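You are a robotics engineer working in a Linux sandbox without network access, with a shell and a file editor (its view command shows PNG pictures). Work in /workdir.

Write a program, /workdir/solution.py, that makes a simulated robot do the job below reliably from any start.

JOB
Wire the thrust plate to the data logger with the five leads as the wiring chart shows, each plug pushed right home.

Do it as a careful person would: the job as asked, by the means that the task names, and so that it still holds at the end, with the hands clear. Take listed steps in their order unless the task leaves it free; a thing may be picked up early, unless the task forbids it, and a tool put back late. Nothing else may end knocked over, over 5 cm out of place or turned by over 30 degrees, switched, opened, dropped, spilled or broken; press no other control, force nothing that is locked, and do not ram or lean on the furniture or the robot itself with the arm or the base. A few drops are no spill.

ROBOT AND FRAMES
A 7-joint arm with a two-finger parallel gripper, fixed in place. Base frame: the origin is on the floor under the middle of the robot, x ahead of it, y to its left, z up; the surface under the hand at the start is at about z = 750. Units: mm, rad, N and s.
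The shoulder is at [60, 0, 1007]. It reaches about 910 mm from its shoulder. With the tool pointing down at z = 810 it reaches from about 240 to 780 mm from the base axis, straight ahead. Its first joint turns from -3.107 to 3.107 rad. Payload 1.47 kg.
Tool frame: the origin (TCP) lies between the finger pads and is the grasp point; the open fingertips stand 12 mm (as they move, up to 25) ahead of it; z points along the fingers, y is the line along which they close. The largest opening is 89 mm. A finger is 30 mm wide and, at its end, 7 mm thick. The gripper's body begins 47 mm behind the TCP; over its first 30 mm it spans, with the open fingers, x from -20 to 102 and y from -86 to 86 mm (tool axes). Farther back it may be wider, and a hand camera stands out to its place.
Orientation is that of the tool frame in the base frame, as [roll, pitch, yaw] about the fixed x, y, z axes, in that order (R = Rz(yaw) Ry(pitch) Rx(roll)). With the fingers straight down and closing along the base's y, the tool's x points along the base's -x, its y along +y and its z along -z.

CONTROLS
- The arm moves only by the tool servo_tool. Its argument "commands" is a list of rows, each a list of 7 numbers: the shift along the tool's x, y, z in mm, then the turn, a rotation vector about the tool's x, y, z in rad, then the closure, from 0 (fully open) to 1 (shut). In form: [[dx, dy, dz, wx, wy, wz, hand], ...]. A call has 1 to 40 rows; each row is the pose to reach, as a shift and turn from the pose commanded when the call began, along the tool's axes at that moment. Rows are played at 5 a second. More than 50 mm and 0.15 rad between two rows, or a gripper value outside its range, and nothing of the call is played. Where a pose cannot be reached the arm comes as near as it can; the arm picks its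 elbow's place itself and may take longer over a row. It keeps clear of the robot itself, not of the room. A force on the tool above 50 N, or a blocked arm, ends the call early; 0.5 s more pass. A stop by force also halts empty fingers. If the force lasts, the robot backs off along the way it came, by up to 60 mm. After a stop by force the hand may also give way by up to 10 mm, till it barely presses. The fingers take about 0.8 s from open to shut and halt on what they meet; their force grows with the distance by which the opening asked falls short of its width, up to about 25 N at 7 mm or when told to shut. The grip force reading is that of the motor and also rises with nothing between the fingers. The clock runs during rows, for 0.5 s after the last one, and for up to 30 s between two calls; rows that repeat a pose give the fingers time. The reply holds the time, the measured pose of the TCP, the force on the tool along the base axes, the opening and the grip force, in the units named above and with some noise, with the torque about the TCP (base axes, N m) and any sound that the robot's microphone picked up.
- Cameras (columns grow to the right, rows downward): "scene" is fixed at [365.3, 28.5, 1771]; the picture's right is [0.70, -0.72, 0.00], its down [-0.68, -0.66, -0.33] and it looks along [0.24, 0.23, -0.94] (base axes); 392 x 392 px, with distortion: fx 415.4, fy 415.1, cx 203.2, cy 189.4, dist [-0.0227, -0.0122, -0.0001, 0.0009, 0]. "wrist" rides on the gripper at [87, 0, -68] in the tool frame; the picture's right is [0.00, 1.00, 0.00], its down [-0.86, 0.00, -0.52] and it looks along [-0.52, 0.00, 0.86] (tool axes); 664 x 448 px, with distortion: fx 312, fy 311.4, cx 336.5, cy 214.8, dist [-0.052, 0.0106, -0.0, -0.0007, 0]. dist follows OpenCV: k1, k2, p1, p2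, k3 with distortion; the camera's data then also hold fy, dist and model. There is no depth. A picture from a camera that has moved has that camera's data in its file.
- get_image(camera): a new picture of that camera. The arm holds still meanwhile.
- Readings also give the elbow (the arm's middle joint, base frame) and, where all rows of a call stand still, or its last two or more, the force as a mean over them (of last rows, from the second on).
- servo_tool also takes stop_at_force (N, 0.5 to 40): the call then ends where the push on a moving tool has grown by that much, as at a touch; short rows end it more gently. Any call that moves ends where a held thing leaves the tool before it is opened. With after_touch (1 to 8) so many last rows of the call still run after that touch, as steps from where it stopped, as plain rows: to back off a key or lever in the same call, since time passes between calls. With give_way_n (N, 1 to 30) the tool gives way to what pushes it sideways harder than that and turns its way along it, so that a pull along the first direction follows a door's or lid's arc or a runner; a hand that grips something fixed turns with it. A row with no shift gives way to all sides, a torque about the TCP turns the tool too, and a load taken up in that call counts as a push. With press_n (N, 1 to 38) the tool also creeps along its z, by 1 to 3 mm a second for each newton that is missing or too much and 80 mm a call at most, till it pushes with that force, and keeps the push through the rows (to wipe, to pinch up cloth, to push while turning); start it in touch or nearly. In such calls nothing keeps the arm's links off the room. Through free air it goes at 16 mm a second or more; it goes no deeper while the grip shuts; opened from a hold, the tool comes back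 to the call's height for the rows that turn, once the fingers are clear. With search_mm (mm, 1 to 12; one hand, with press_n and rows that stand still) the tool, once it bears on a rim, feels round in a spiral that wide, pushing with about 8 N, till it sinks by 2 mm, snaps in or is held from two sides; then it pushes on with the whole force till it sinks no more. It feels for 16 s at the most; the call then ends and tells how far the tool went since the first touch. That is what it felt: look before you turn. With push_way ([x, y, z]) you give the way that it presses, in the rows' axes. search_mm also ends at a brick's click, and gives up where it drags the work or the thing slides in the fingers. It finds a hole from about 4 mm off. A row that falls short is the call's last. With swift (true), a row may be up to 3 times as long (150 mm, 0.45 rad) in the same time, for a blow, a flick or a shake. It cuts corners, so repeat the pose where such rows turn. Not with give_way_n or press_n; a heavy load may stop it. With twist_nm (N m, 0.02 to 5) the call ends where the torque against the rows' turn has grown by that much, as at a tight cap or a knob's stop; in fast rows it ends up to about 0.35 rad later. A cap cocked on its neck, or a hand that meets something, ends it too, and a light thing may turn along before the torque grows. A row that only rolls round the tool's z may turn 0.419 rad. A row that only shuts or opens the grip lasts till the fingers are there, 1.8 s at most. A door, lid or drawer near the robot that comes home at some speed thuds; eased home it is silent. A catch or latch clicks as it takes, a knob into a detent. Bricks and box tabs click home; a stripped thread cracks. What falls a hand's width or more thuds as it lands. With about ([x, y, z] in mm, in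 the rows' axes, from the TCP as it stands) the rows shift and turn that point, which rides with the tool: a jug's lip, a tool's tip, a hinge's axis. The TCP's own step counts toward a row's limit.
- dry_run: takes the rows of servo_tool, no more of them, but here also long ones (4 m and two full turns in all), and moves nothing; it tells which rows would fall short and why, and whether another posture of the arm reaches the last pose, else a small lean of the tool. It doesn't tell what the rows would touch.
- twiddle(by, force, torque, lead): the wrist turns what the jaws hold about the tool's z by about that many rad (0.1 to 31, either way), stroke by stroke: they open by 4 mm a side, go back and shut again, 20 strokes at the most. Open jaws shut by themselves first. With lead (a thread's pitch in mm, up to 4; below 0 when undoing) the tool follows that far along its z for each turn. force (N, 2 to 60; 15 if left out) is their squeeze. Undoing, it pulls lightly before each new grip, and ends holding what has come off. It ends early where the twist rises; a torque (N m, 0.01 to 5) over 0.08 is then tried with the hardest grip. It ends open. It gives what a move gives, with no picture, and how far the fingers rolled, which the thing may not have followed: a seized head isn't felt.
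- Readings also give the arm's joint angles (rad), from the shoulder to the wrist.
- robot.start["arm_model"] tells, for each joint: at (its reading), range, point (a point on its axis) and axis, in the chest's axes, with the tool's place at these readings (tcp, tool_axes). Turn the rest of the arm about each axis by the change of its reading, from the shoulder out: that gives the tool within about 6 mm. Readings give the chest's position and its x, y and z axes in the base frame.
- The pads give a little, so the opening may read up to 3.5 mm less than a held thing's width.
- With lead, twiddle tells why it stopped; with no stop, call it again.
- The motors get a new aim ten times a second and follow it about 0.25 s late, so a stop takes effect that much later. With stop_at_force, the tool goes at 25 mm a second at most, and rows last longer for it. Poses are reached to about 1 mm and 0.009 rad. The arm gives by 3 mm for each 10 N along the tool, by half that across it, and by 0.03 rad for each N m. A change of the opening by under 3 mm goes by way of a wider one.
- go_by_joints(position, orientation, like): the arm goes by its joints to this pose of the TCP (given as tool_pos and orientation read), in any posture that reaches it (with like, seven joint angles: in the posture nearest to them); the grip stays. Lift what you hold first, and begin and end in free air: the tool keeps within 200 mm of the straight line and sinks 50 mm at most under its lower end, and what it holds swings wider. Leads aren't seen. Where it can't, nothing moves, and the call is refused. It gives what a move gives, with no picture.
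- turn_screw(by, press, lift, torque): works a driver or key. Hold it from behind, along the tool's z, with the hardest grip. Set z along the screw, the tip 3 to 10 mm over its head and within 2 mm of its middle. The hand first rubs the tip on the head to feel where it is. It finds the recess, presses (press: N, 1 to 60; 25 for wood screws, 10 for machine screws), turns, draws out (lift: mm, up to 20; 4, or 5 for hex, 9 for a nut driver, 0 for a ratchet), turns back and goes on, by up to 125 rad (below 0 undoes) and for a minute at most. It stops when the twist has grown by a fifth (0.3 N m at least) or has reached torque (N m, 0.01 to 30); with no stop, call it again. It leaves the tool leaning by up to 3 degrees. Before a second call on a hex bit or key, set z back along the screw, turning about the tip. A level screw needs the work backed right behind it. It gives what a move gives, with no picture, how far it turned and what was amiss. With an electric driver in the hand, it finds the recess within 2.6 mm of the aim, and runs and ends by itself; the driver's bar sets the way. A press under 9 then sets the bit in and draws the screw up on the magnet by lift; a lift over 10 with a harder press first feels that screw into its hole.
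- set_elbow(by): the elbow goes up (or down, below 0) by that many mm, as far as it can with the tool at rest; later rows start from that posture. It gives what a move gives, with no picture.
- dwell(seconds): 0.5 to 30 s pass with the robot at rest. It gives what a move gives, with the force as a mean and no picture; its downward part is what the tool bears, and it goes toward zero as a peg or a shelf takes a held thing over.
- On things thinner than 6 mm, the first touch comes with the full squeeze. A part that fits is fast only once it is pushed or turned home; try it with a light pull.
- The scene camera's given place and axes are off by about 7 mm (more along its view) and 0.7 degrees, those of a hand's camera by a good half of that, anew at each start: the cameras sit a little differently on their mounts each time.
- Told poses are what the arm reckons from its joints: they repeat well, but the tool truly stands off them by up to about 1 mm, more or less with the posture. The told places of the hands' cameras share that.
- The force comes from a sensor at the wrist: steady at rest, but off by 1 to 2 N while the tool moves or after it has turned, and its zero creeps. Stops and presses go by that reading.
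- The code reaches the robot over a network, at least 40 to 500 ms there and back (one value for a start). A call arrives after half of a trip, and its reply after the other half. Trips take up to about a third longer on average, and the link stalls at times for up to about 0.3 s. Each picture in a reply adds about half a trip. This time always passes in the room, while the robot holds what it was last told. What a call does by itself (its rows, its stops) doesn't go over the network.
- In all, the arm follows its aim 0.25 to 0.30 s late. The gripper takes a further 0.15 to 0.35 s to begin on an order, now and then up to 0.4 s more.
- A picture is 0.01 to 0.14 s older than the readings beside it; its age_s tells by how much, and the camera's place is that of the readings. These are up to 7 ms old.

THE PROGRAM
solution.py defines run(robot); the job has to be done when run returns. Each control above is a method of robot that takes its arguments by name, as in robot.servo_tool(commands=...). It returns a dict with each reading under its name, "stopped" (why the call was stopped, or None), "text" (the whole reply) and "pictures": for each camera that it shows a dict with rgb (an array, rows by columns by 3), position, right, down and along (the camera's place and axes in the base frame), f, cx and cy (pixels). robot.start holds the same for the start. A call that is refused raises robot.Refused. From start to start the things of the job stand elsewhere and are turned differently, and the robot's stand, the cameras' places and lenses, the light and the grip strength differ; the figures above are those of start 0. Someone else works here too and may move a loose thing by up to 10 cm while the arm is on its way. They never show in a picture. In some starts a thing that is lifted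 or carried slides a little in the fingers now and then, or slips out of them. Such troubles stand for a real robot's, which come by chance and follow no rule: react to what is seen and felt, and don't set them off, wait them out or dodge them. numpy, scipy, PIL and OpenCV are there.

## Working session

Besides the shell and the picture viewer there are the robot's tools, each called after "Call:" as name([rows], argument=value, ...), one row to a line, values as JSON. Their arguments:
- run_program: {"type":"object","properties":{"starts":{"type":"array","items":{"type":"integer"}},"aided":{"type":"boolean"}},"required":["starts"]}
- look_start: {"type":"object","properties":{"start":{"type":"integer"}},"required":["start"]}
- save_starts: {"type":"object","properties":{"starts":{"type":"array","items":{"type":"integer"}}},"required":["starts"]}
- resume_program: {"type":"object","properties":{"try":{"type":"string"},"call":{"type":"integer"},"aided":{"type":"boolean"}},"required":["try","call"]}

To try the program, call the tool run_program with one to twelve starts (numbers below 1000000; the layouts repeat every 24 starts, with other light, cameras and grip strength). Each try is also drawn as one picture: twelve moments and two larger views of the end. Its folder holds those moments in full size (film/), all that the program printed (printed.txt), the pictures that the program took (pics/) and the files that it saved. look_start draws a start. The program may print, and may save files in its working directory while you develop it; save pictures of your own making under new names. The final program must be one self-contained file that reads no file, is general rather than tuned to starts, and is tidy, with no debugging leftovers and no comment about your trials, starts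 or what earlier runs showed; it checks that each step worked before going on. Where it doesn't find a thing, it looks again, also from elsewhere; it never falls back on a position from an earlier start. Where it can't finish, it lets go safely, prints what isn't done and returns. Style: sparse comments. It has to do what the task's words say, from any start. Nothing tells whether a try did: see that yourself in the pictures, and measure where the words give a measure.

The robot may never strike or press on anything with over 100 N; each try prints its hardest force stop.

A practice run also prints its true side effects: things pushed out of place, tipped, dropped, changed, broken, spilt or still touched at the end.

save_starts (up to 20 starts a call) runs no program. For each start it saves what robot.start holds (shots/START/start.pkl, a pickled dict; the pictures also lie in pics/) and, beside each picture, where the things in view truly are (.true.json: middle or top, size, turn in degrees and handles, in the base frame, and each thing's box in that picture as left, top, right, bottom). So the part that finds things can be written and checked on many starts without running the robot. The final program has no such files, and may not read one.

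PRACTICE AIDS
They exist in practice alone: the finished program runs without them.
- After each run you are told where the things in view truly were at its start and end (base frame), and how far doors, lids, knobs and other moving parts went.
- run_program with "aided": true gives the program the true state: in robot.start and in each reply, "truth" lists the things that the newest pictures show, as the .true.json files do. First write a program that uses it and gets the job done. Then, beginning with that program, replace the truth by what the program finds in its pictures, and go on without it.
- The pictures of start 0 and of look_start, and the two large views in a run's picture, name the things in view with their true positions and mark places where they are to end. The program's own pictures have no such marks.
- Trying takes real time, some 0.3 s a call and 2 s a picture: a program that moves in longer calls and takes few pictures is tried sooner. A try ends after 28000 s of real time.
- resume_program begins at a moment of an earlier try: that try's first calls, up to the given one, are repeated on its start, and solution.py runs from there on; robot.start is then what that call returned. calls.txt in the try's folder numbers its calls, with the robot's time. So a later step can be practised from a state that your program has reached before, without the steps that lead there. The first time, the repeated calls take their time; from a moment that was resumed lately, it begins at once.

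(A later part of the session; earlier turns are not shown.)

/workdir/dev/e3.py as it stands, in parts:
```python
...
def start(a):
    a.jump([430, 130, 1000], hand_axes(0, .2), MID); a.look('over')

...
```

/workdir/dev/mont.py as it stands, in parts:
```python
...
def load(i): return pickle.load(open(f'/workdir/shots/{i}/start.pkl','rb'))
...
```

```bash
cd /workdir && cat dev/exp_base.py && cat dev/e3.py | head -120 && cat dev/m.py dev/lg.py dev/cam.py
```

```text
import pickle
np.set_printoptions(precision=1, suppress=True, linewidth=200)
LOG = open('log.txt', 'w')
def say(*a):
    print(*a, file=LOG, flush=True)
def hand_axes(yaw, pitch=0., roll=0.):
    return turn('z', yaw) @ turn('x', roll) @ turn('y', -pitch) @ np.diag([1., -1., -1.])
class Arm:
    def __init__(s, robot):
        s.r = robot; s.last = robot.start; s.sync(); s.g = 0.; s.log = []
    def sync(s):
        s.p = np.array(s.last['tool_pos'], float); s.R = Rotation.from_euler('xyz', s.last['orientation']).as_matrix()
    def report(s, tag):
        r = s.last
        Rm = Rotation.from_euler('xyz', r['orientation']).as_matrix()
        say(tag, 't', r['time'], 'pos', r['tool_pos'], 'err', np.array(r['tool_pos']) - s.p, Rotation.from_matrix(Rm @ s.R.T).as_rotvec() * 1000, 'F', r['contact_force'], r.get('mean force', ''), 'w', r['gripper_width'], r['gripper_force'], r['stopped'] or '', {k: v for k, v in r.items() if k not in KNOWN} or '')
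    def go(s, p=None, R=None, w=None, step=40., hold=1, tag='', **kw):
        p = s.p if p is None else np.array(p, float); R = s.R if R is None else R
        g = s.g if w is None else float(np.clip(1 - w / 88.9, 0, 1))
        d = s.R.T @ (p - s.p); v = Rotation.from_matrix(s.R.T @ R).as_rotvec()
        n = max(1, int(np.ceil(max(np.linalg.norm(d) / step, np.linalg.norm(v) / .13))))
        rows = [[*(d * k / n), *(v * k / n), g] for k in range(1, n + 1)]
        rows += [rows[-1]] * hold
        s.last = s.r.servo_tool(commands=[[float(v) for v in r] for r in rows], **kw)
        s.p, s.R, s.g = p, R, g
        s.report(tag)
        if s.last['stopped'] or 'press_n' in kw: s.sync()
        return s.last
    def jump(s, p, R, like):
        s.last = s.r.go_by_joints(position=[float(v) for v in p], orientation=[float(v) for v in Rotation.from_matrix(R).as_euler('xyz')], like=like)
        s.p = np.array(p, float); s.R = R
    def look(s, tag=''):
        r = s.r.get_image(camera='wrist'); r['pose'] = s.last; r['tag'] = tag
        s.log.append(r); s.truth = r.get('truth')
        return r['pictures']['wrist']
KNOWN = {'stopped', 'text', 'time', 'tool_pos', 'orientation', 'contact_force', 'torque', 'gripper_width', 'gripper_force', 'joint angles', 'elbow', "joints allow a turn about the tool's z of", 'chest position', 'chest axes', 'truth', 'pictures', 'mean force'}
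NEG = [0.4, 0, 0.2, 1.6, 0, 1.5, -2.5]; MID = [0.4, 0, 0., 1.6, 0, 1.5, 0.]
def survey(a):
    N = turn('z', np.pi)
    a.jump([420, 230, 1120], hand_axes(0) @ N, NEG)
    pics = [a.look()]
    U = find_units(View(pics[0])); truth = a.truth
    c = (U[1].origin + U[-1].origin) / 2
    a.jump(c + [-110, 150, 130], hand_axes(0, .4) @ N, NEG); pics.append(a.look())
    a.jump(c + [-110, -150, 130], hand_axes(0, .4) @ N, NEG); pics.append(a.look())
    a.jump(c + [-140, 0, 230], hand_axes(0, .6) @ turn('z', -np.pi / 2), [0.4, 0, 0, 1.6, 0, 1.0, -1.2]); pics.append(a.look())
    a.go(c + [-100, 150, 180], hand_axes(0, 1.0), tag='cal'); say(a.last['joint angles']); pics.append(a.look())
    m, U, rms, n = calibrate(pics, U, np.zeros(6))
    say('calib', m[:3], m[3:] * 1000, [(U[s].origin, U[s].yaw) for s in U], rms, n)
    return m, U, truth
def true_plug(truth, col, side):
    th = truth['things'] if isinstance(truth, dict) and 'things' in truth else truth
    if isinstance(th, dict): th = th['wrist']
    if isinstance(th, dict): th = th['things']
    ps = sorted([t for t in th if t['name'] == col + ' plug'], key=lambda t: t['centre'][1])
    t = ps[-1 if side > 0 else 0]
    return np.array(t['centre'], float), np.radians(t['yaw']) - np.pi / 2

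def pick(a, col, side, th, clear, front=13.0, roll=0., w=28):
    c, yaw = true_plug(a.truth, col, side); c[2] = 757.5
    ax = heading(yaw); c = c + ax * (1.0 if col == 'white' else -0.5)
    R = hand_axes(yaw, th, roll)
    Ta, Tn = front - 15 * np.cos(th), -7.5 + clear + 15 * np.sin(th)
    tcp = c + ax * Ta + UP * Tn - R[:, 2] * 25
    a.go(tcp + [0, 0, 80], R, w=w, tag='above %s th %.2f clear %.1f' % (col, th, clear))
    a.go(tcp, step=25, tag='down')
    r = a.go(w=0, hold=2, tag='close')
    p = np.array(r['tool_pos']); Rm = Rotation.from_euler('xyz', r['orientation']).as_matrix()
    a.go(a.p + [0, 0, 40], step=20, tag='lift')
    return R.T @ (c + ax * 14 - p)

def start(a):
    a.jump([430, 130, 1000], hand_axes(0, .2), MID); a.look('over')

def profile(a):
    start(a)
    for w, roll, h in ((26, 0, 50), (26, 0, 30), (26, 0, 20), (26, 0, 8), (26, .3, 12), (17, 0, 8)):
        R = hand_axes(-np.pi / 2, 0, roll)
        tip = np.array([582 - 75., 120, 750 + h])
        a.go(tip - R[:, 2] * 25 + [0, 0, 50], R, w=w)
        a.go(tip - R[:, 2] * 25)
        guess = {50: 26, 30: 34, 20: 48, 8: 60, 12: 40}[h]
        a.go(a.p + [75 - guess - 4, 0, 0], stop_at_force=3)
        if not a.last['stopped']: a.go(a.p + [30, 0, 0], step=1.0, stop_at_force=2)
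        say('RESULT', w, roll, h, 'gap', 582 - (np.array(a.last['tool_pos']) + R[:, 2] * 25)[0], a.last['contact_force'], a.last['text'].split('\n')[0])
        a.go(a.p + [-25, 0, 0]); a.go(a.p + [0, 0, 50])
    for name, x, y, z in (('boxtop', 610, 100, 816), ('table', 365, 200, 750), ('plate', 680, 400, 850)):
        a.go([a.p[0], a.p[1], 950], w=17)
        R = hand_axes(0); a.go([x, y, 950], R, w=17); a.go([x, y, z + 25 + 10])
        a.go(a.p - [0, 0, 25], step=.8, stop_at_force=2)
        say('RESULT', name, a.last['tool_pos'], a.last['contact_force'], a.last['stopped'])
        a.go(a.p + [0, 0, 30])

def search(a, col, num, offs):
    start(a); th = np.radians(10)
    off = pick(a, col, -1, th, 4.5)
    u = Unit([582, 184, 784], 0, -1); R2 = hand_axes(0, th); f = heading(0)
    home = u.socket(num) - R2 @ off
    a.go(home - f * 50 + [0, 0, 20], R2, step=30, tag='carry')
    tip = 9.5 if col == 'white' else 13
    for dy, dz in offs:
        a.go(home - f * (tip + 3) + [0, dy, dz], R2, tag='pre %s %s home %s' % (dy, dz, home))
        r = a.go(hold=1, press_n=18, search_mm=5, push_way=[float(v) for v in R2.T @ f], tag='search')
        say('   ', r['stopped'], '|', r['text'].split('\n')[0], r.keys() - KNOWN)
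        a.go(home - f * 25, R2, step=6, tag='out')
    a.look('end')

def grips(a, cases):
    start(a)
    for col, th, clear in cases:
        th = np.radians(th)
        a.look('t'); c, yaw = true_plug(a.truth, col, -1)
        off = pick(a, col, -1, th, clear); p0 = a.p.copy(); R0 = a.R
        a.look('lifted'); say('   truth', [(t['centre'], t['tilt']) for t in a.truth if t['name'] == col + ' plug' and t['centre'][1] < 200], 'from', c)
        R2 = hand_axes(0, th); home = np.array([582, 54, 794]) - R2 @ off
        a.go(home - [20, 0, 0], R2, step=30, tag='pre')
        for d in (-9, -5, -1, 3):
            a.go(home + [d, 0, 0], hold=2, tag='push')
        a.go(home - [25, 0, 0]); a.look('pushed'); say('   truth', [(t['centre'], t['tilt']) for t in a.truth if t['name'] == col + ' plug' and t['centre'][1] < 200], 'expect', a.p + R2 @ off - [13.5, 0, 0])
        a.go(p0, R0, step=30); a.go(p0 - [0, 0, 38], step=20); a.go(w=28, hold=2); a.go(p0 + [0, 0, 30])

def run(robot):
    a = Arm(robot)
    me = min(IDS, key=lambda k: abs(IDS[k] - robot.start['tool_pos'][1]))
    try:
        if me == 10: profile(a)
        if me == 34: search(a, 'yellow', 1, [(0, 0), (2, 0), (0, -3), (-3, 3)])
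        if me == 58: search(a, 'white', 0, [(0, 0), (2, 0), (0, -3), (-3, 3)])
        if me == 82: grips(a, [('yellow', 10, 5), ('yellow', 10, 8), ('yellow', 20, 5)])
        if me == 106: grips(a, [('yellow', 20, 2), ('yellow', 35, 2), ('yellow', 20, 7)])
    finally:
        pickle.dump(a.log, open('log.pkl', 'wb'))
import cv2,sys,numpy as np
# m.py out cols scale files...
out,cols,sc=sys.argv[1],int(sys.argv[2]),float(sys.argv[3])
ims=[]
for f in sys.argv[4:]:
    crop=None
    if ':' in f:
        f,c=f.split(':'); crop=[int(v) for v in c.split(',')]
    im=cv2.imread(f)
    if crop: im=im[crop[1]:crop[3],crop[0]:crop[2]]
    im=cv2.resize(im,None,fx=sc,fy=sc,interpolation=cv2.INTER_CUBIC if sc>1 else cv2.INTER_AREA)
    cv2.putText(im,f.split('/')[-1][:14],(3,12),0,.4,(0,255,255),1)
    ims.append(im)
h=max(i.shape[0] for i in ims); w=max(i.shape[1] for i in ims)
ims=[cv2.copyMakeBorder(i,0,h-i.shape[0],0,w-i.shape[1],0) for i in ims]
while len(ims)%cols: ims.append(np.zeros_like(ims[0]))
cv2.imwrite('/workdir/view/'+out+'.png',np.vstack([np.hstack(ims[i:i+cols]) for i in range(0,len(ims),cols)]))
import pickle,sys,cv2,numpy as np
# lg.py run out cols scale crop idx...
log=pickle.load(open(f'/workdir/runs/{sys.argv[1]}/log.pkl','rb'))
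if len(sys.argv)==2:
    print([(i,l['tag']) for i,l in enumerate(log)]); sys.exit()
out,cols,sc=sys.argv[2],int(sys.argv[3]),float(sys.argv[4])
crop=[int(v) for v in sys.argv[5].split(',')] if sys.argv[5]!='-' else None
ims=[]
for i in sys.argv[6:]:
    l=log[int(i)]; im=np.ascontiguousarray(l['pictures']['wrist']['rgb'][...,::-1])
    if crop: im=im[crop[1]:crop[3],crop[0]:crop[2]]
    im=cv2.resize(im,None,fx=sc,fy=sc,interpolation=cv2.INTER_CUBIC if sc>1 else cv2.INTER_AREA)
    cv2.putText(im,f"{i} {l['tag']}",(3,14),0,.5,(0,255,255),1); ims.append(im)
while len(ims)%cols: ims.append(np.zeros_like(ims[0]))
cv2.imwrite('/workdir/view/'+out+'.png',np.vstack([np.hstack(ims[i:i+cols]) for i in range(0,len(ims),cols)]))
import numpy as np, cv2, json
class Cam:
    def __init__(s, d, rgb=None):
        s.rgb = d.get('rgb', rgb)
        s.p = np.array(d['position'], float)
        s.R = np.array([d['right'], d['down'], d['along']], float).T
        s.K = np.array([[d['f'], 0, d['cx']], [0, d.get('fy', d['f']), d['cy']], [0, 0, 1.]])
        s.dist = np.array(d.get('dist', np.zeros(5)), float)
    def proj(s, P):
        q = (np.asarray(P, float) - s.p) @ s.R
        x, y = q[..., 0] / q[..., 2], q[..., 1] / q[..., 2]
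        k1, k2, p1, p2, k3 = s.dist; r2 = x * x + y * y
        k = 1 + r2 * (k1 + r2 * (k2 + r2 * k3))
        xd = x * k + 2 * p1 * x * y + p2 * (r2 + 2 * x * x); yd = y * k + p1 * (r2 + 2 * y * y) + 2 * p2 * x * y
        return np.stack([s.K[0, 0] * xd + s.K[0, 2], s.K[1, 1] * yd + s.K[1, 2]], -1)
    def ray(s, uv):
        uv = np.asarray(uv, float)
        n = cv2.undistortPoints(uv.reshape(-1, 1, 2), s.K, s.dist).reshape(uv.shape)
        d = np.concatenate([n, np.ones(n.shape[:-1] + (1,))], -1) @ s.R.T
        return d / np.linalg.norm(d, axis=-1, keepdims=True)
    def onplane(s, uv, p0, n):
        d = s.ray(uv); t = (np.dot(np.array(p0) - s.p, n)) / (d @ np.array(n, float))
        return s.p + d * t[..., None]
    def onz(s, uv, z): return s.onplane(uv, [0, 0, z], [0, 0, 1.])
def loadpic(path):
    return Cam(json.load(open(path + '.json')), cv2.imread(path + '.png')[..., ::-1].copy())
def tri(obs):
    A = np.zeros((3, 3)); b = np.zeros(3)
    for c, uv in obs:
        d = c.ray(uv); M = np.eye(3) - np.outer(d, d); A += M; b += M @ c.p
    X = np.linalg.solve(A, b)
    return X, [np.round(c.proj(X) - uv, 1) for c, uv in obs]
def ortho(c, o, u, v, W, H, res):
    a, b = np.meshgrid(np.arange(W) * res, np.arange(H) * res)
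    P = np.array(o, float) + a[..., None] * np.array(u, float) + b[..., None] * np.array(v, float)
    m = c.proj(P).astype(np.float32)
    return cv2.remap(c.rgb, m[..., 0], m[..., 1], cv2.INTER_CUBIC)
```

```bash
cd /workdir && python3 - <<'E'
import pickle,cv2,numpy as np
ims=[]
for s in range(12):
    log=pickle.load(open(f'runs/004_start{s}/log.pkl','rb'))
    im=np.ascontiguousarray(log[0]['pictures']['wrist']['rgb'][...,::-1])
    cv2.putText(im,str(s),(3,14),0,.5,(0,255,255),1); ims.append(im)
cv2.imwrite('view/ov_a.png',np.vstack([np.hstack(ims[i:i+2]) for i in range(0,6,2)]))
cv2.imwrite('view/ov_b.png',np.vstack([np.hstack(ims[i:i+2]) for i in range(6,12,2)]))
log=pickle.load(open(f'runs/004_start0/log.pkl','rb'))
print(log[0].keys()); print(log[0]['truth'][:3])
E
python3 dev/lg.py 006_start10
```

```text
dict_keys(['stopped', 'text', 'taken', 'truth', 'pictures', 'pose'])
[{'name': 'white lead', 'centre': [596.0, 149.0, 753.0], 'corners': [[588.0, -21.0, 757.0], [603.0, 319.0, 757.0], [603.0, 319.0, 757.0], [588.0, -21.0, 757.0]], 'top_z': 757.0}, {'name': 'white plug', 'centre': [604.0, 342.0, 757.0], 'size': [17.0, 15.0, 50.0], 'yaw': 177.0, 'tilt': 90, 'foot_top_z': [750.0, 765.0]}, {'name': 'white plug', 'centre': [587.0, -44.0, 757.0], 'size': [17.0, 15.0, 50.0], 'yaw': -2.0, 'tilt': 90, 'foot_top_z': [750.0, 765.0]}]
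[(0, ''), (1, ''), (2, ''), (3, ''), (4, ''), (5, 'over'), (6, 'above'), (7, 'low'), (8, 'closed'), (9, 'lifted'), (10, 'carried'), (11, 'pre45'), (12, 'pre'), (13, 'in'), (14, 'up'), (15, 'over'), (16, 'above'), (17, 'low'), (18, 'closed'), (19, 'lifted'), (20, 'carried'), (21, 'pre45'), (22, 'pre'), (23, 'in'), (24, 'up'), (25, 'over'), (26, 'above'), (27, 'low'), (28, 'closed'), (29, 'lifted'), (30, 'carried'), (31, 'pre45'), (32, 'pre'), (33, 'in'), (34, 'up'), (35, 'over'), (36, 'above'), (37, 'low'), (38, 'closed'), (39, 'lifted'), (40, 'carried'), (41, 'pre45'), (42, 'pre'), (43, 'in'), (44, 'up'), (45, 'over')]
```

View /workdir/view/ov_a.png

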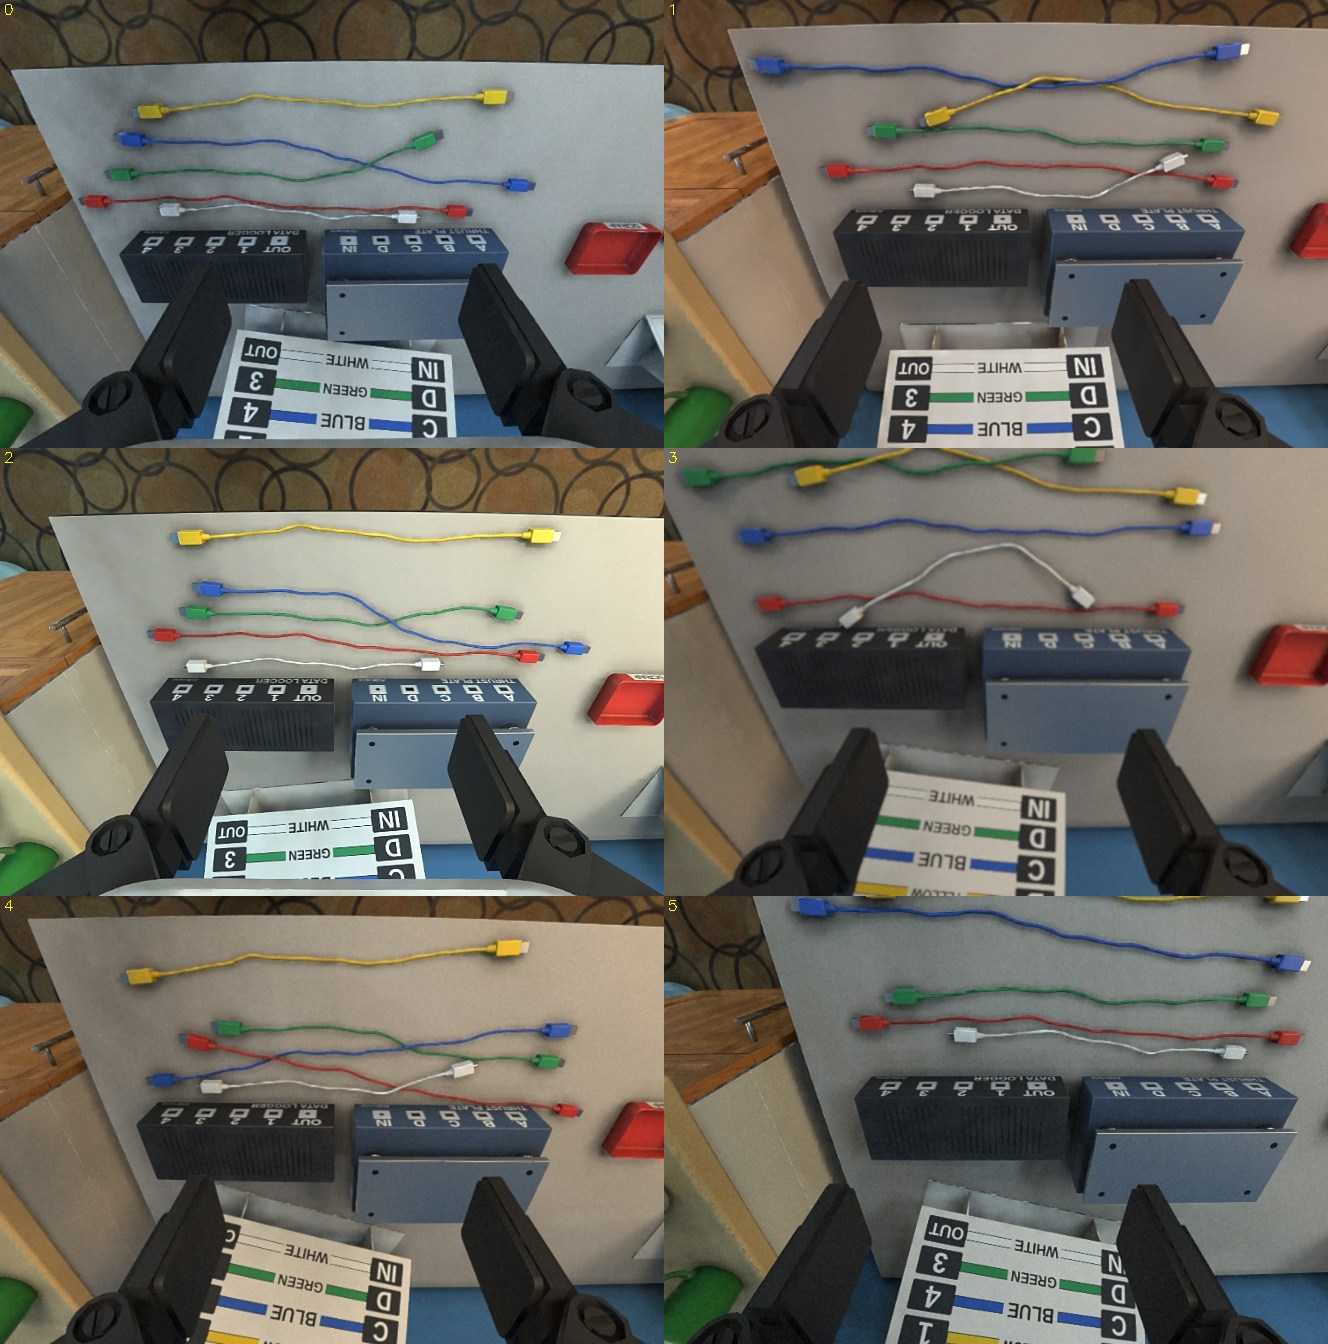

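```bash
cd /workdir && python3 dev/lg.py 006_start10 cl 2 1 - 5 6 9 12 14 45 26 36
```

```text
(no output)
```

View /workdir/view/cl.png

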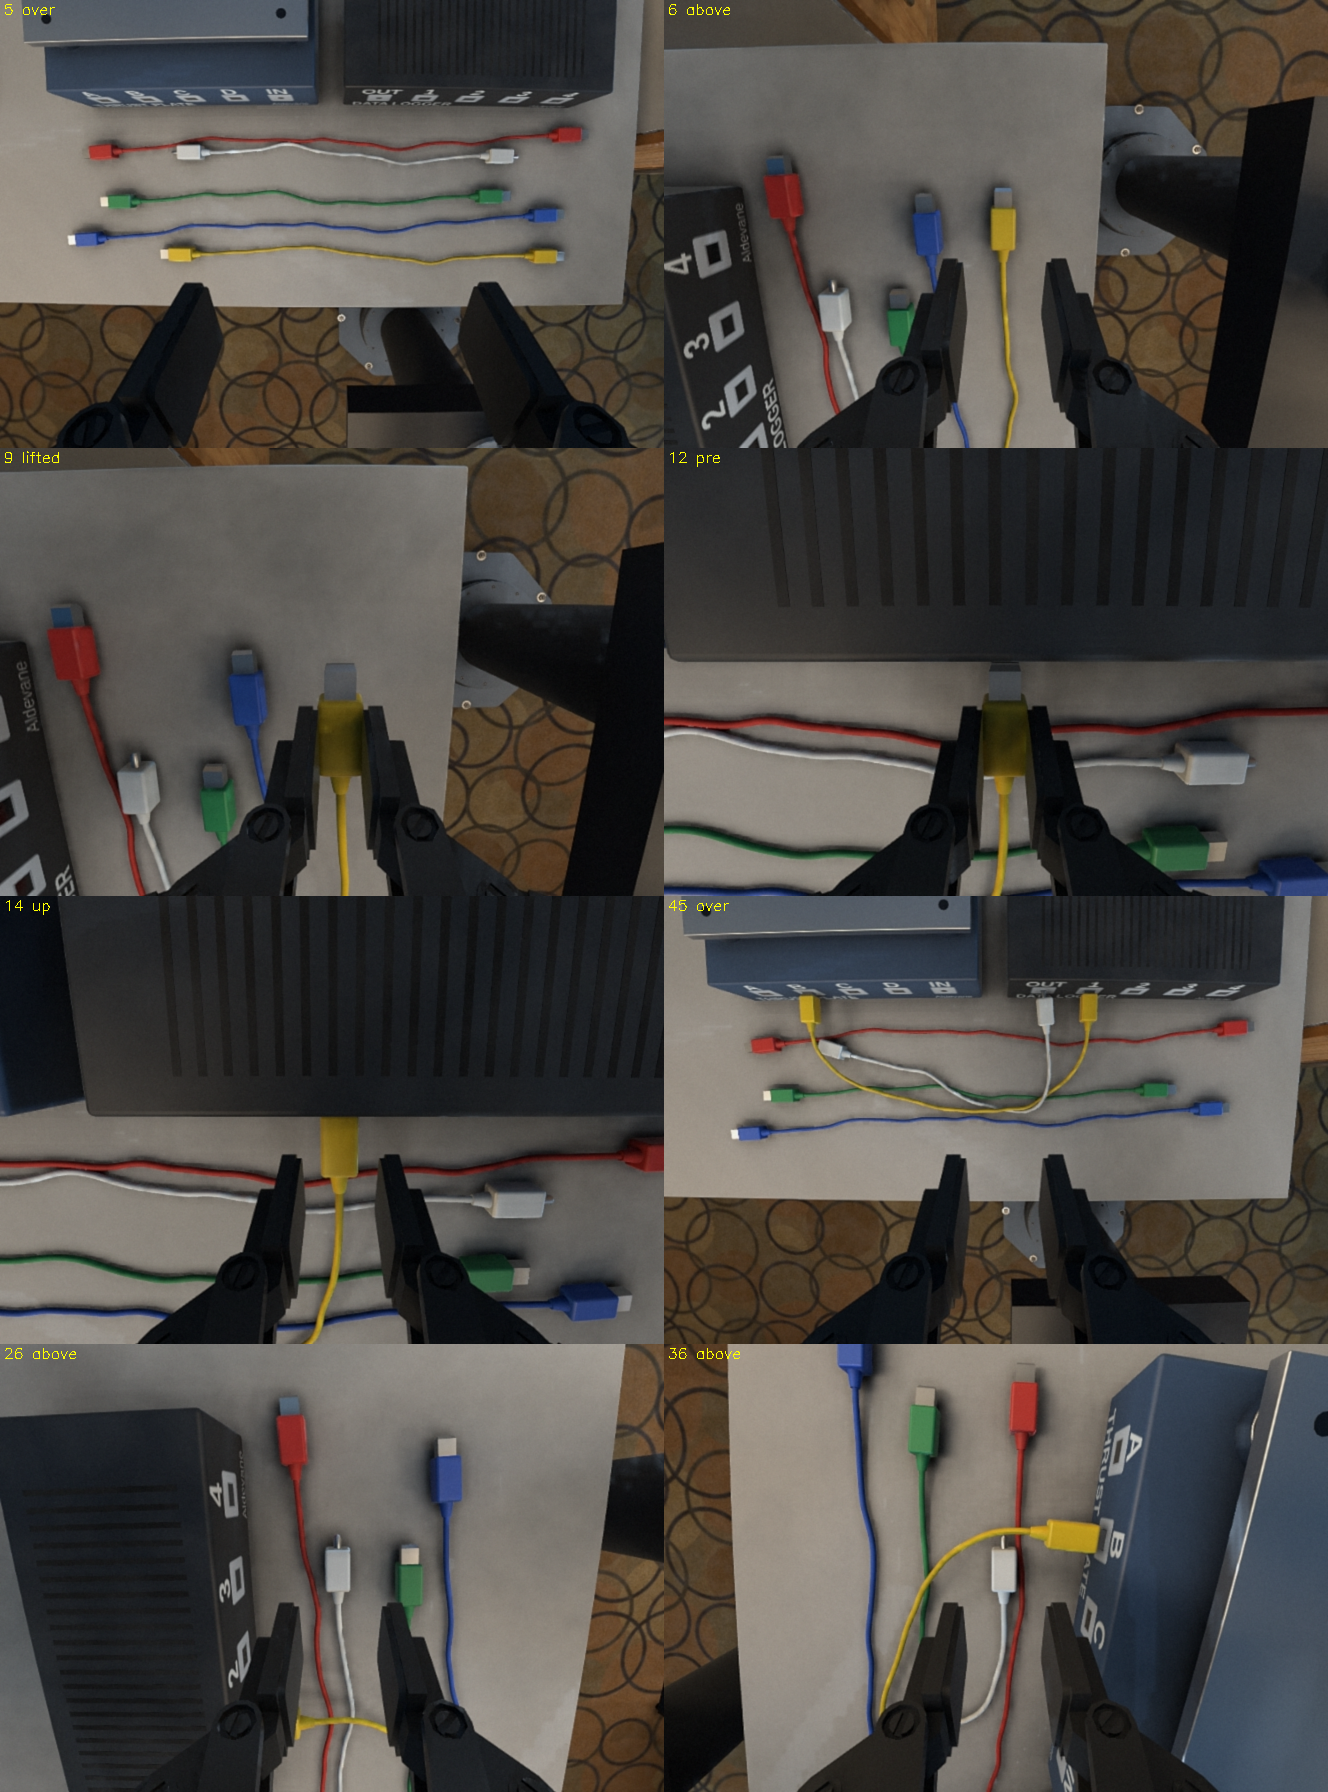

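```bash
cd /workdir && cat dev/stats.py && python3 - <<'E'
import json,glob,pickle,numpy as np
for s in range(24):
    th={}
    for f in sorted(glob.glob(f'shots/{s}/*.true.json')):
        d=json.load(open(f)); d=d['things'] if isinstance(d,dict) else d
        for t in d: th[(t['name'],tuple(t['centre']))]=t
    T=list(th.values())
    if s==0: print(sorted(set(t['name'] for t in T)))
    if s==0: print([t for t in T if 'plug' not in t['name'] and 'lead' not in t['name']][:30])
E
python3 -c "
import pickle,numpy as np
d=pickle.load(open('/workdir/shots/0/start.pkl','rb'))
print(d['arm_model'])"
```

```text
import json,pickle,numpy as np
for i in range(40):
    s=pickle.load(open(f'shots/{i}/start.pkl','rb'))
    th={}
    for c in ('scene','wrist'):
        for t in json.load(open(f'shots/{i}/pics/000_{c}.true.json'))['things']:
            th[(t['name'],tuple(t['centre']))]=t
    print(i,s['tool_pos'],s['orientation'],s['chest position'],np.round(s['chest axes'][0],3),s['pictures']['wrist']['f'],s['pictures']['wrist']['rgb'].shape)
    if i<26:
      for col in ('white','red','green','blue','yellow'):
        print('    ',col,[(tuple(int(v) for v in t['centre']),int(t['yaw']),t['tilt']) for (n,_),t in th.items() if n==col+' plug'], end='')
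      print()
      print('    ',[(n,c) for n,c in th if 'plug' not in n and 'lead' not in n])
[]
[]
{'at': [-0.48642, -0.0829, 0.08168, 1.69838, 0.00733, 1.52594, 2.73842], 'range': [[-3.05433, 3.05433], [-2.02458, 2.05949], [-3.05433, 3.05433], [-0.05236, 3.15905], [-3.05433, 3.05433], [-1.65806, 3.10669], [-3.05433, 3.05433]], 'point': [[60.0, 0.0, 0.0], [60.0, 0.0, 0.0], [38.6, 11.3, 292.0], [86.7, -9.3, 296.3], [404.5, -145.1, 358.3], [404.5, -145.1, 358.3], [474.4, -175.0, 261.3]], 'axis': [[0.0, 0.0, 1.0], [0.4674, 0.884, 0.0], [-0.0731, 0.0387, 0.9966], [0.394, 0.9191, -0.0068], [0.9181, -0.3939, -0.045], [0.3943, 0.919, 0.0006], [0.0, 0.0007, -1.0]], 'slides': [False, False, False, False, False, False, False], 'tcp': [474.4, -174.9, 111.5], 'tool_axes': [[-1.0, 0.0022, 0.0], [0.0022, 1.0, 0.0007], [0.0, 0.0007, -1.0]]}
```

```bash
cd /workdir && cat > dev/stats2.py <<'E'
import json,glob,pickle,numpy as np,re
for s in range(24):
    th={}
    for k in (s,s+24,s+48,s+72):
      for f in sorted(glob.glob(f'shots/{k}/pics/*.true.json')):
        for t in json.load(open(f))['things']: th[(t['name'],tuple(np.round(np.array(t['centre'])/8)))]=t
    T=list(th.values())
    if s==0: print([(t['name'],t['centre'],t.get('size'),t.get('yaw')) for t in T if 'plug' not in t['name'] and 'lead' not in t['name']])
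    lg=[t for t in T if 'logger' in t['name']]
    print(s,[(t['name'][:6],t['centre'][:2]) for t in T if 'logger' in t['name'] or 'thrust' in t['name']],end=' ')
    for col in ('white','red','green','blue','yellow'):
        print(col[0].upper(),*['(%d,%d,%d h%d%s)'%(*t['centre'],(t['yaw']-90+180)%360-180,'' if t['tilt']==90 else ' t%d'%t['tilt']) for t in T if t['name']==col+' plug'],end=' ')
    print()
E
python3 dev/stats2.py
```

```text
[('mug', [690.0, -370.0, 972.0], [116.0, 78.0, 95.0], -120.0)]
0 [] W (604,342,757 h87) (587,-44,757 h-92) R (594,423,757 h85) (570,-165,757 h-92) G (475,355,758 h113 t89) (523,-103,757 h-90) B (547,513,757 h86) (469,-68,757 h-98) Y (415,441,757 h92) (430,-28,757 h-88) 
1 [] W (499,485,758 h116 t88) (546,114,757 h-92) R (532,575,757 h82) (511,-14,757 h-92) G (473,538,757 h87) (452,70,757 h-93) B (350,518,757 h100) (365,-65,757 h-96) Y (432,603,757 h84) (434,144,757 h-73) 
2 [] W (600,382,757 h91) (605,-3,757 h-89) R (585,544,757 h86) (546,-43,757 h-94) G (509,485,757 h82) (509,18,757 h-95) B (569,617,757 h84) (472,47,757 h-97) Y (397,503,757 h90) (401,34,757 h-90) 
3 [] W (480,347,757 h-127) (513,5,757 h124) R (498,475,757 h89) (491,-113,757 h-89) G (307,325,758 h89) (326,-143,757 h-89) B (384,489,757 h91) (395,-100,757 h-89) Y (348,458,757 h86) (328,-3,758 h-81 t88) 
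4 [] W (517,414,757 h108) (550,35,757 h-90) R (587,606,757 h81) (479,27,757 h-106) G (502,542,757 h86) (458,77,757 h-96) B (455,541,757 h93) (540,-41,757 h-86) Y (353,438,757 h95) (390,-30,757 h-85) 
5 [] W (490,569,757 h87) (467,184,757 h-93) R (467,643,757 h88) (449,55,757 h-92) G (416,575,757 h90) (415,106,757 h-90) B (370,600,757 h84) (312,14,757 h-96) Y (297,563,757 h90) (297,94,757 h-90) 
6 [] W (585,310,757 h93) (604,-75,757 h-87) R (549,484,757 h90) (547,-105,757 h-90) G (525,377,757 h88) (509,-91,757 h-92) (509,-92,757 h-92) B (467,470,757 h89) (460,-119,757 h-91) Y (414,463,757 h92) (433,-5,757 h-88) 
7 [] W (605,411,757 h85) (582,27,757 h-89) R (551,544,757 h92) (571,-45,757 h-87) G (520,408,757 h86) (524,-61,757 h-88) B (504,525,757 h87) (476,-64,757 h-93) Y (437,446,757 h90) (438,-23,757 h-90) 
8 [] W (571,399,757 h78) (540,15,757 h-91) R (553,568,757 h85) (500,-18,757 h-95) G (370,486,758 h120 t89) (461,38,757 h-90) B (463,608,757 h86) (426,20,757 h-94) Y (381,590,757 h91) (388,121,757 h-89) 
9 [] W (518,458,757 h91) (526,73,757 h-89) R (554,522,757 h90) (557,-67,757 h-90) G (459,462,757 h98) (521,-3,757 h-82) B (407,566,757 h103) (427,8,758 h-75 t88) Y (390,372,757 h103) (419,-90,757 h-88) 
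10 [] W (523,414,757 h90) (519,29,757 h-91) R (525,528,757 h94) (547,-60,757 h-88) G (462,508,757 h91) (469,39,757 h-89) B (414,555,757 h93) (445,-33,757 h-87) Y (395,432,757 h90) (393,-37,757 h-90) 
11 [] W (580,375,757 h92) (597,-11,757 h-88) R (505,571,757 h91) (560,-16,757 h-86) G (575,516,757 h89) (490,67,757 h-89) B (453,551,757 h91) (463,-38,757 h-89) Y (419,535,757 h91) (430,67,757 h-89) 
12 [] W (515,464,757 h90) (540,78,757 h-91) R (549,557,757 h85) (496,-30,757 h-95) G (471,528,757 h89) (474,59,757 h-90) B (448,617,757 h89) (439,28,757 h-91) Y (394,512,757 h85) (350,45,757 h-95) 
13 [] W (545,496,757 h88) (534,111,757 h-92) R (518,616,757 h88) (519,28,760 h-87 t91) G (477,433,757 h87) (456,-33,757 h-93) B (435,507,757 h78) (516,-68,757 h-90) Y (377,547,757 h91) (386,78,757 h-89) 
14 [] W (517,409,758 h15) (482,25,758 h161) R (544,494,757 h106) (545,-84,757 h-88) G (480,445,757 h87) (458,-23,757 h-93) B (456,522,757 h85) (406,-64,757 h-95) Y (359,476,757 h92) (371,7,757 h-88) 
15 [] W (503,382,759 h87 t91) (504,-3,757 h-87) R (446,502,757 h93) (497,-85,757 h-85) G (417,307,757 h78) (316,-152,757 h-104) B (510,537,757 h84) (375,-31,757 h-104) Y (314,431,757 h91) (323,-37,757 h-89) 
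16 [] W (573,433,757 h88) (547,50,757 h-91) R (569,657,757 h84) (504,71,757 h-96) G (471,591,757 h87) (443,123,757 h-93) B (525,599,757 h83) (449,15,757 h-97) Y (357,482,757 h93) (379,14,757 h-87) 
17 [] W (542,511,757 h89) (538,126,757 h-91) R (499,604,757 h92) (516,16,757 h-88) G (478,519,757 h90) (475,50,757 h-90) B (438,544,757 h93) (469,-44,757 h-87) Y (388,527,757 h91) (396,58,757 h-89) 
18 [] W (529,511,757 h92) (545,126,757 h-88) R (498,602,757 h91) (506,13,757 h-89) G (473,526,757 h89) (464,57,757 h-91) B (421,600,757 h89) (410,12,757 h-91) Y (377,525,757 h90) (376,56,757 h-90) 
19 [] W (544,401,760 h113 t92) (534,38,757 h-79) R (516,521,757 h94) (561,-66,757 h-86) G (455,433,757 h79) (369,-28,757 h-99) B (505,644,757 h83) (435,59,757 h-97) Y (362,424,757 h96) (409,-41,757 h-86) 
20 [] W (600,438,757 h90) (571,54,759 h-100) R (568,577,757 h91) (577,-7,757 h-98) G (519,504,757 h89) (508,36,757 h-91) B (467,531,757 h93) (495,-58,757 h-87) Y (411,515,757 h89) (404,46,757 h-91) 
21 [] W (529,430,757 h85) (486,47,757 h-105) R (540,548,757 h89) (525,-40,757 h-94) G (474,504,757 h87) (426,38,758 h-106 t88) B (423,497,757 h95) (474,-89,757 h-85) Y (375,403,757 h94) (406,-65,757 h-86) 
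22 [] W (605,453,757 h87) (584,68,757 h-93) R (575,583,757 h89) (562,-6,757 h-91) G (520,459,757 h88) (504,-9,757 h-92) B (482,563,757 h89) (467,-26,757 h-91) Y (439,502,757 h89) (434,33,757 h-91) 
23 [] W (528,372,757 h86) (564,3,758 h-56 t87) R (553,499,757 h87) (528,-83,757 h-89) G (456,524,757 h90) (455,55,757 h-90) B (421,553,757 h92) (441,-35,757 h-88) Y (369,463,757 h93) (396,-5,757 h-87) 
```

```bash
cd /workdir && python3 dev/lg.py 004_start4 cl 2 1 - 1 2 3 4 && python3 dev/m.py sc 3 1 shots/0/pics/000_scene.png shots/4/pics/000_scene.png shots/5/pics/000_scene.png shots/14/pics/000_scene.png shots/16/pics/000_scene.png shots/23/pics/000_scene.png
```

```text
Traceback (most recent call last):
  File "/workdir/dev/lg.py", line 13, in <module>
    cv2.putText(im,f"{i} {l['tag']}",(3,14),0,.5,(0,255,255),1); ims.append(im)
                          ~^^^^^^^
KeyError: 'tag'
```

View /workdir/view/cl.png

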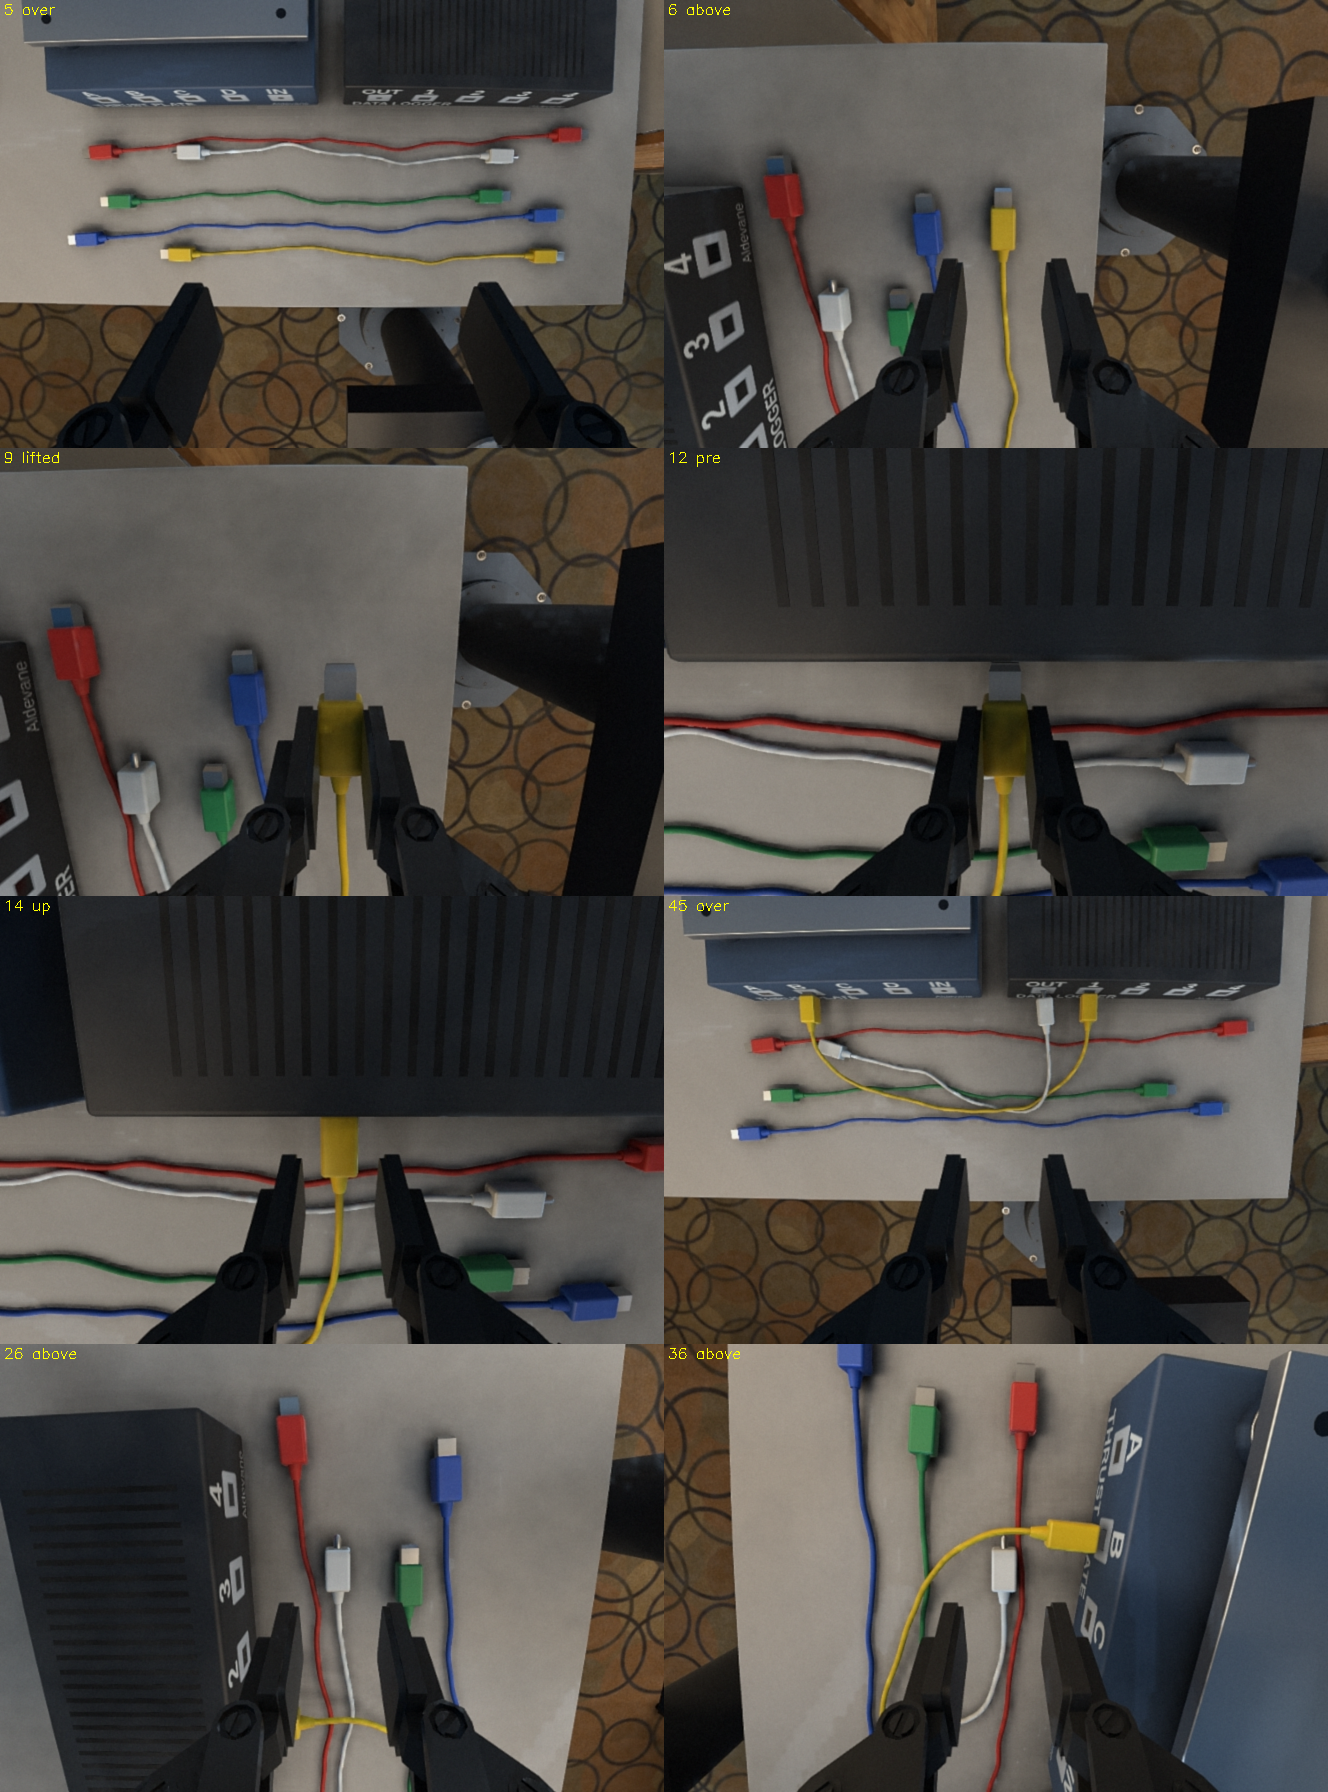

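View /workdir/view/sc.png

```text
The path /workdir/view/sc.png does not exist. Please provide a valid path.
```

```bash
cd /workdir && sed -i "s/l\['tag'\]/l.get('tag','')/g" dev/lg.py && python3 dev/lg.py 004_start4 cl 2 1 - 1 2 3 4 && python3 dev/m.py sc 3 1 shots/0/pics/000_scene.png shots/4/pics/000_scene.png shots/14/pics/000_scene.png
```

```text
(no output)
```

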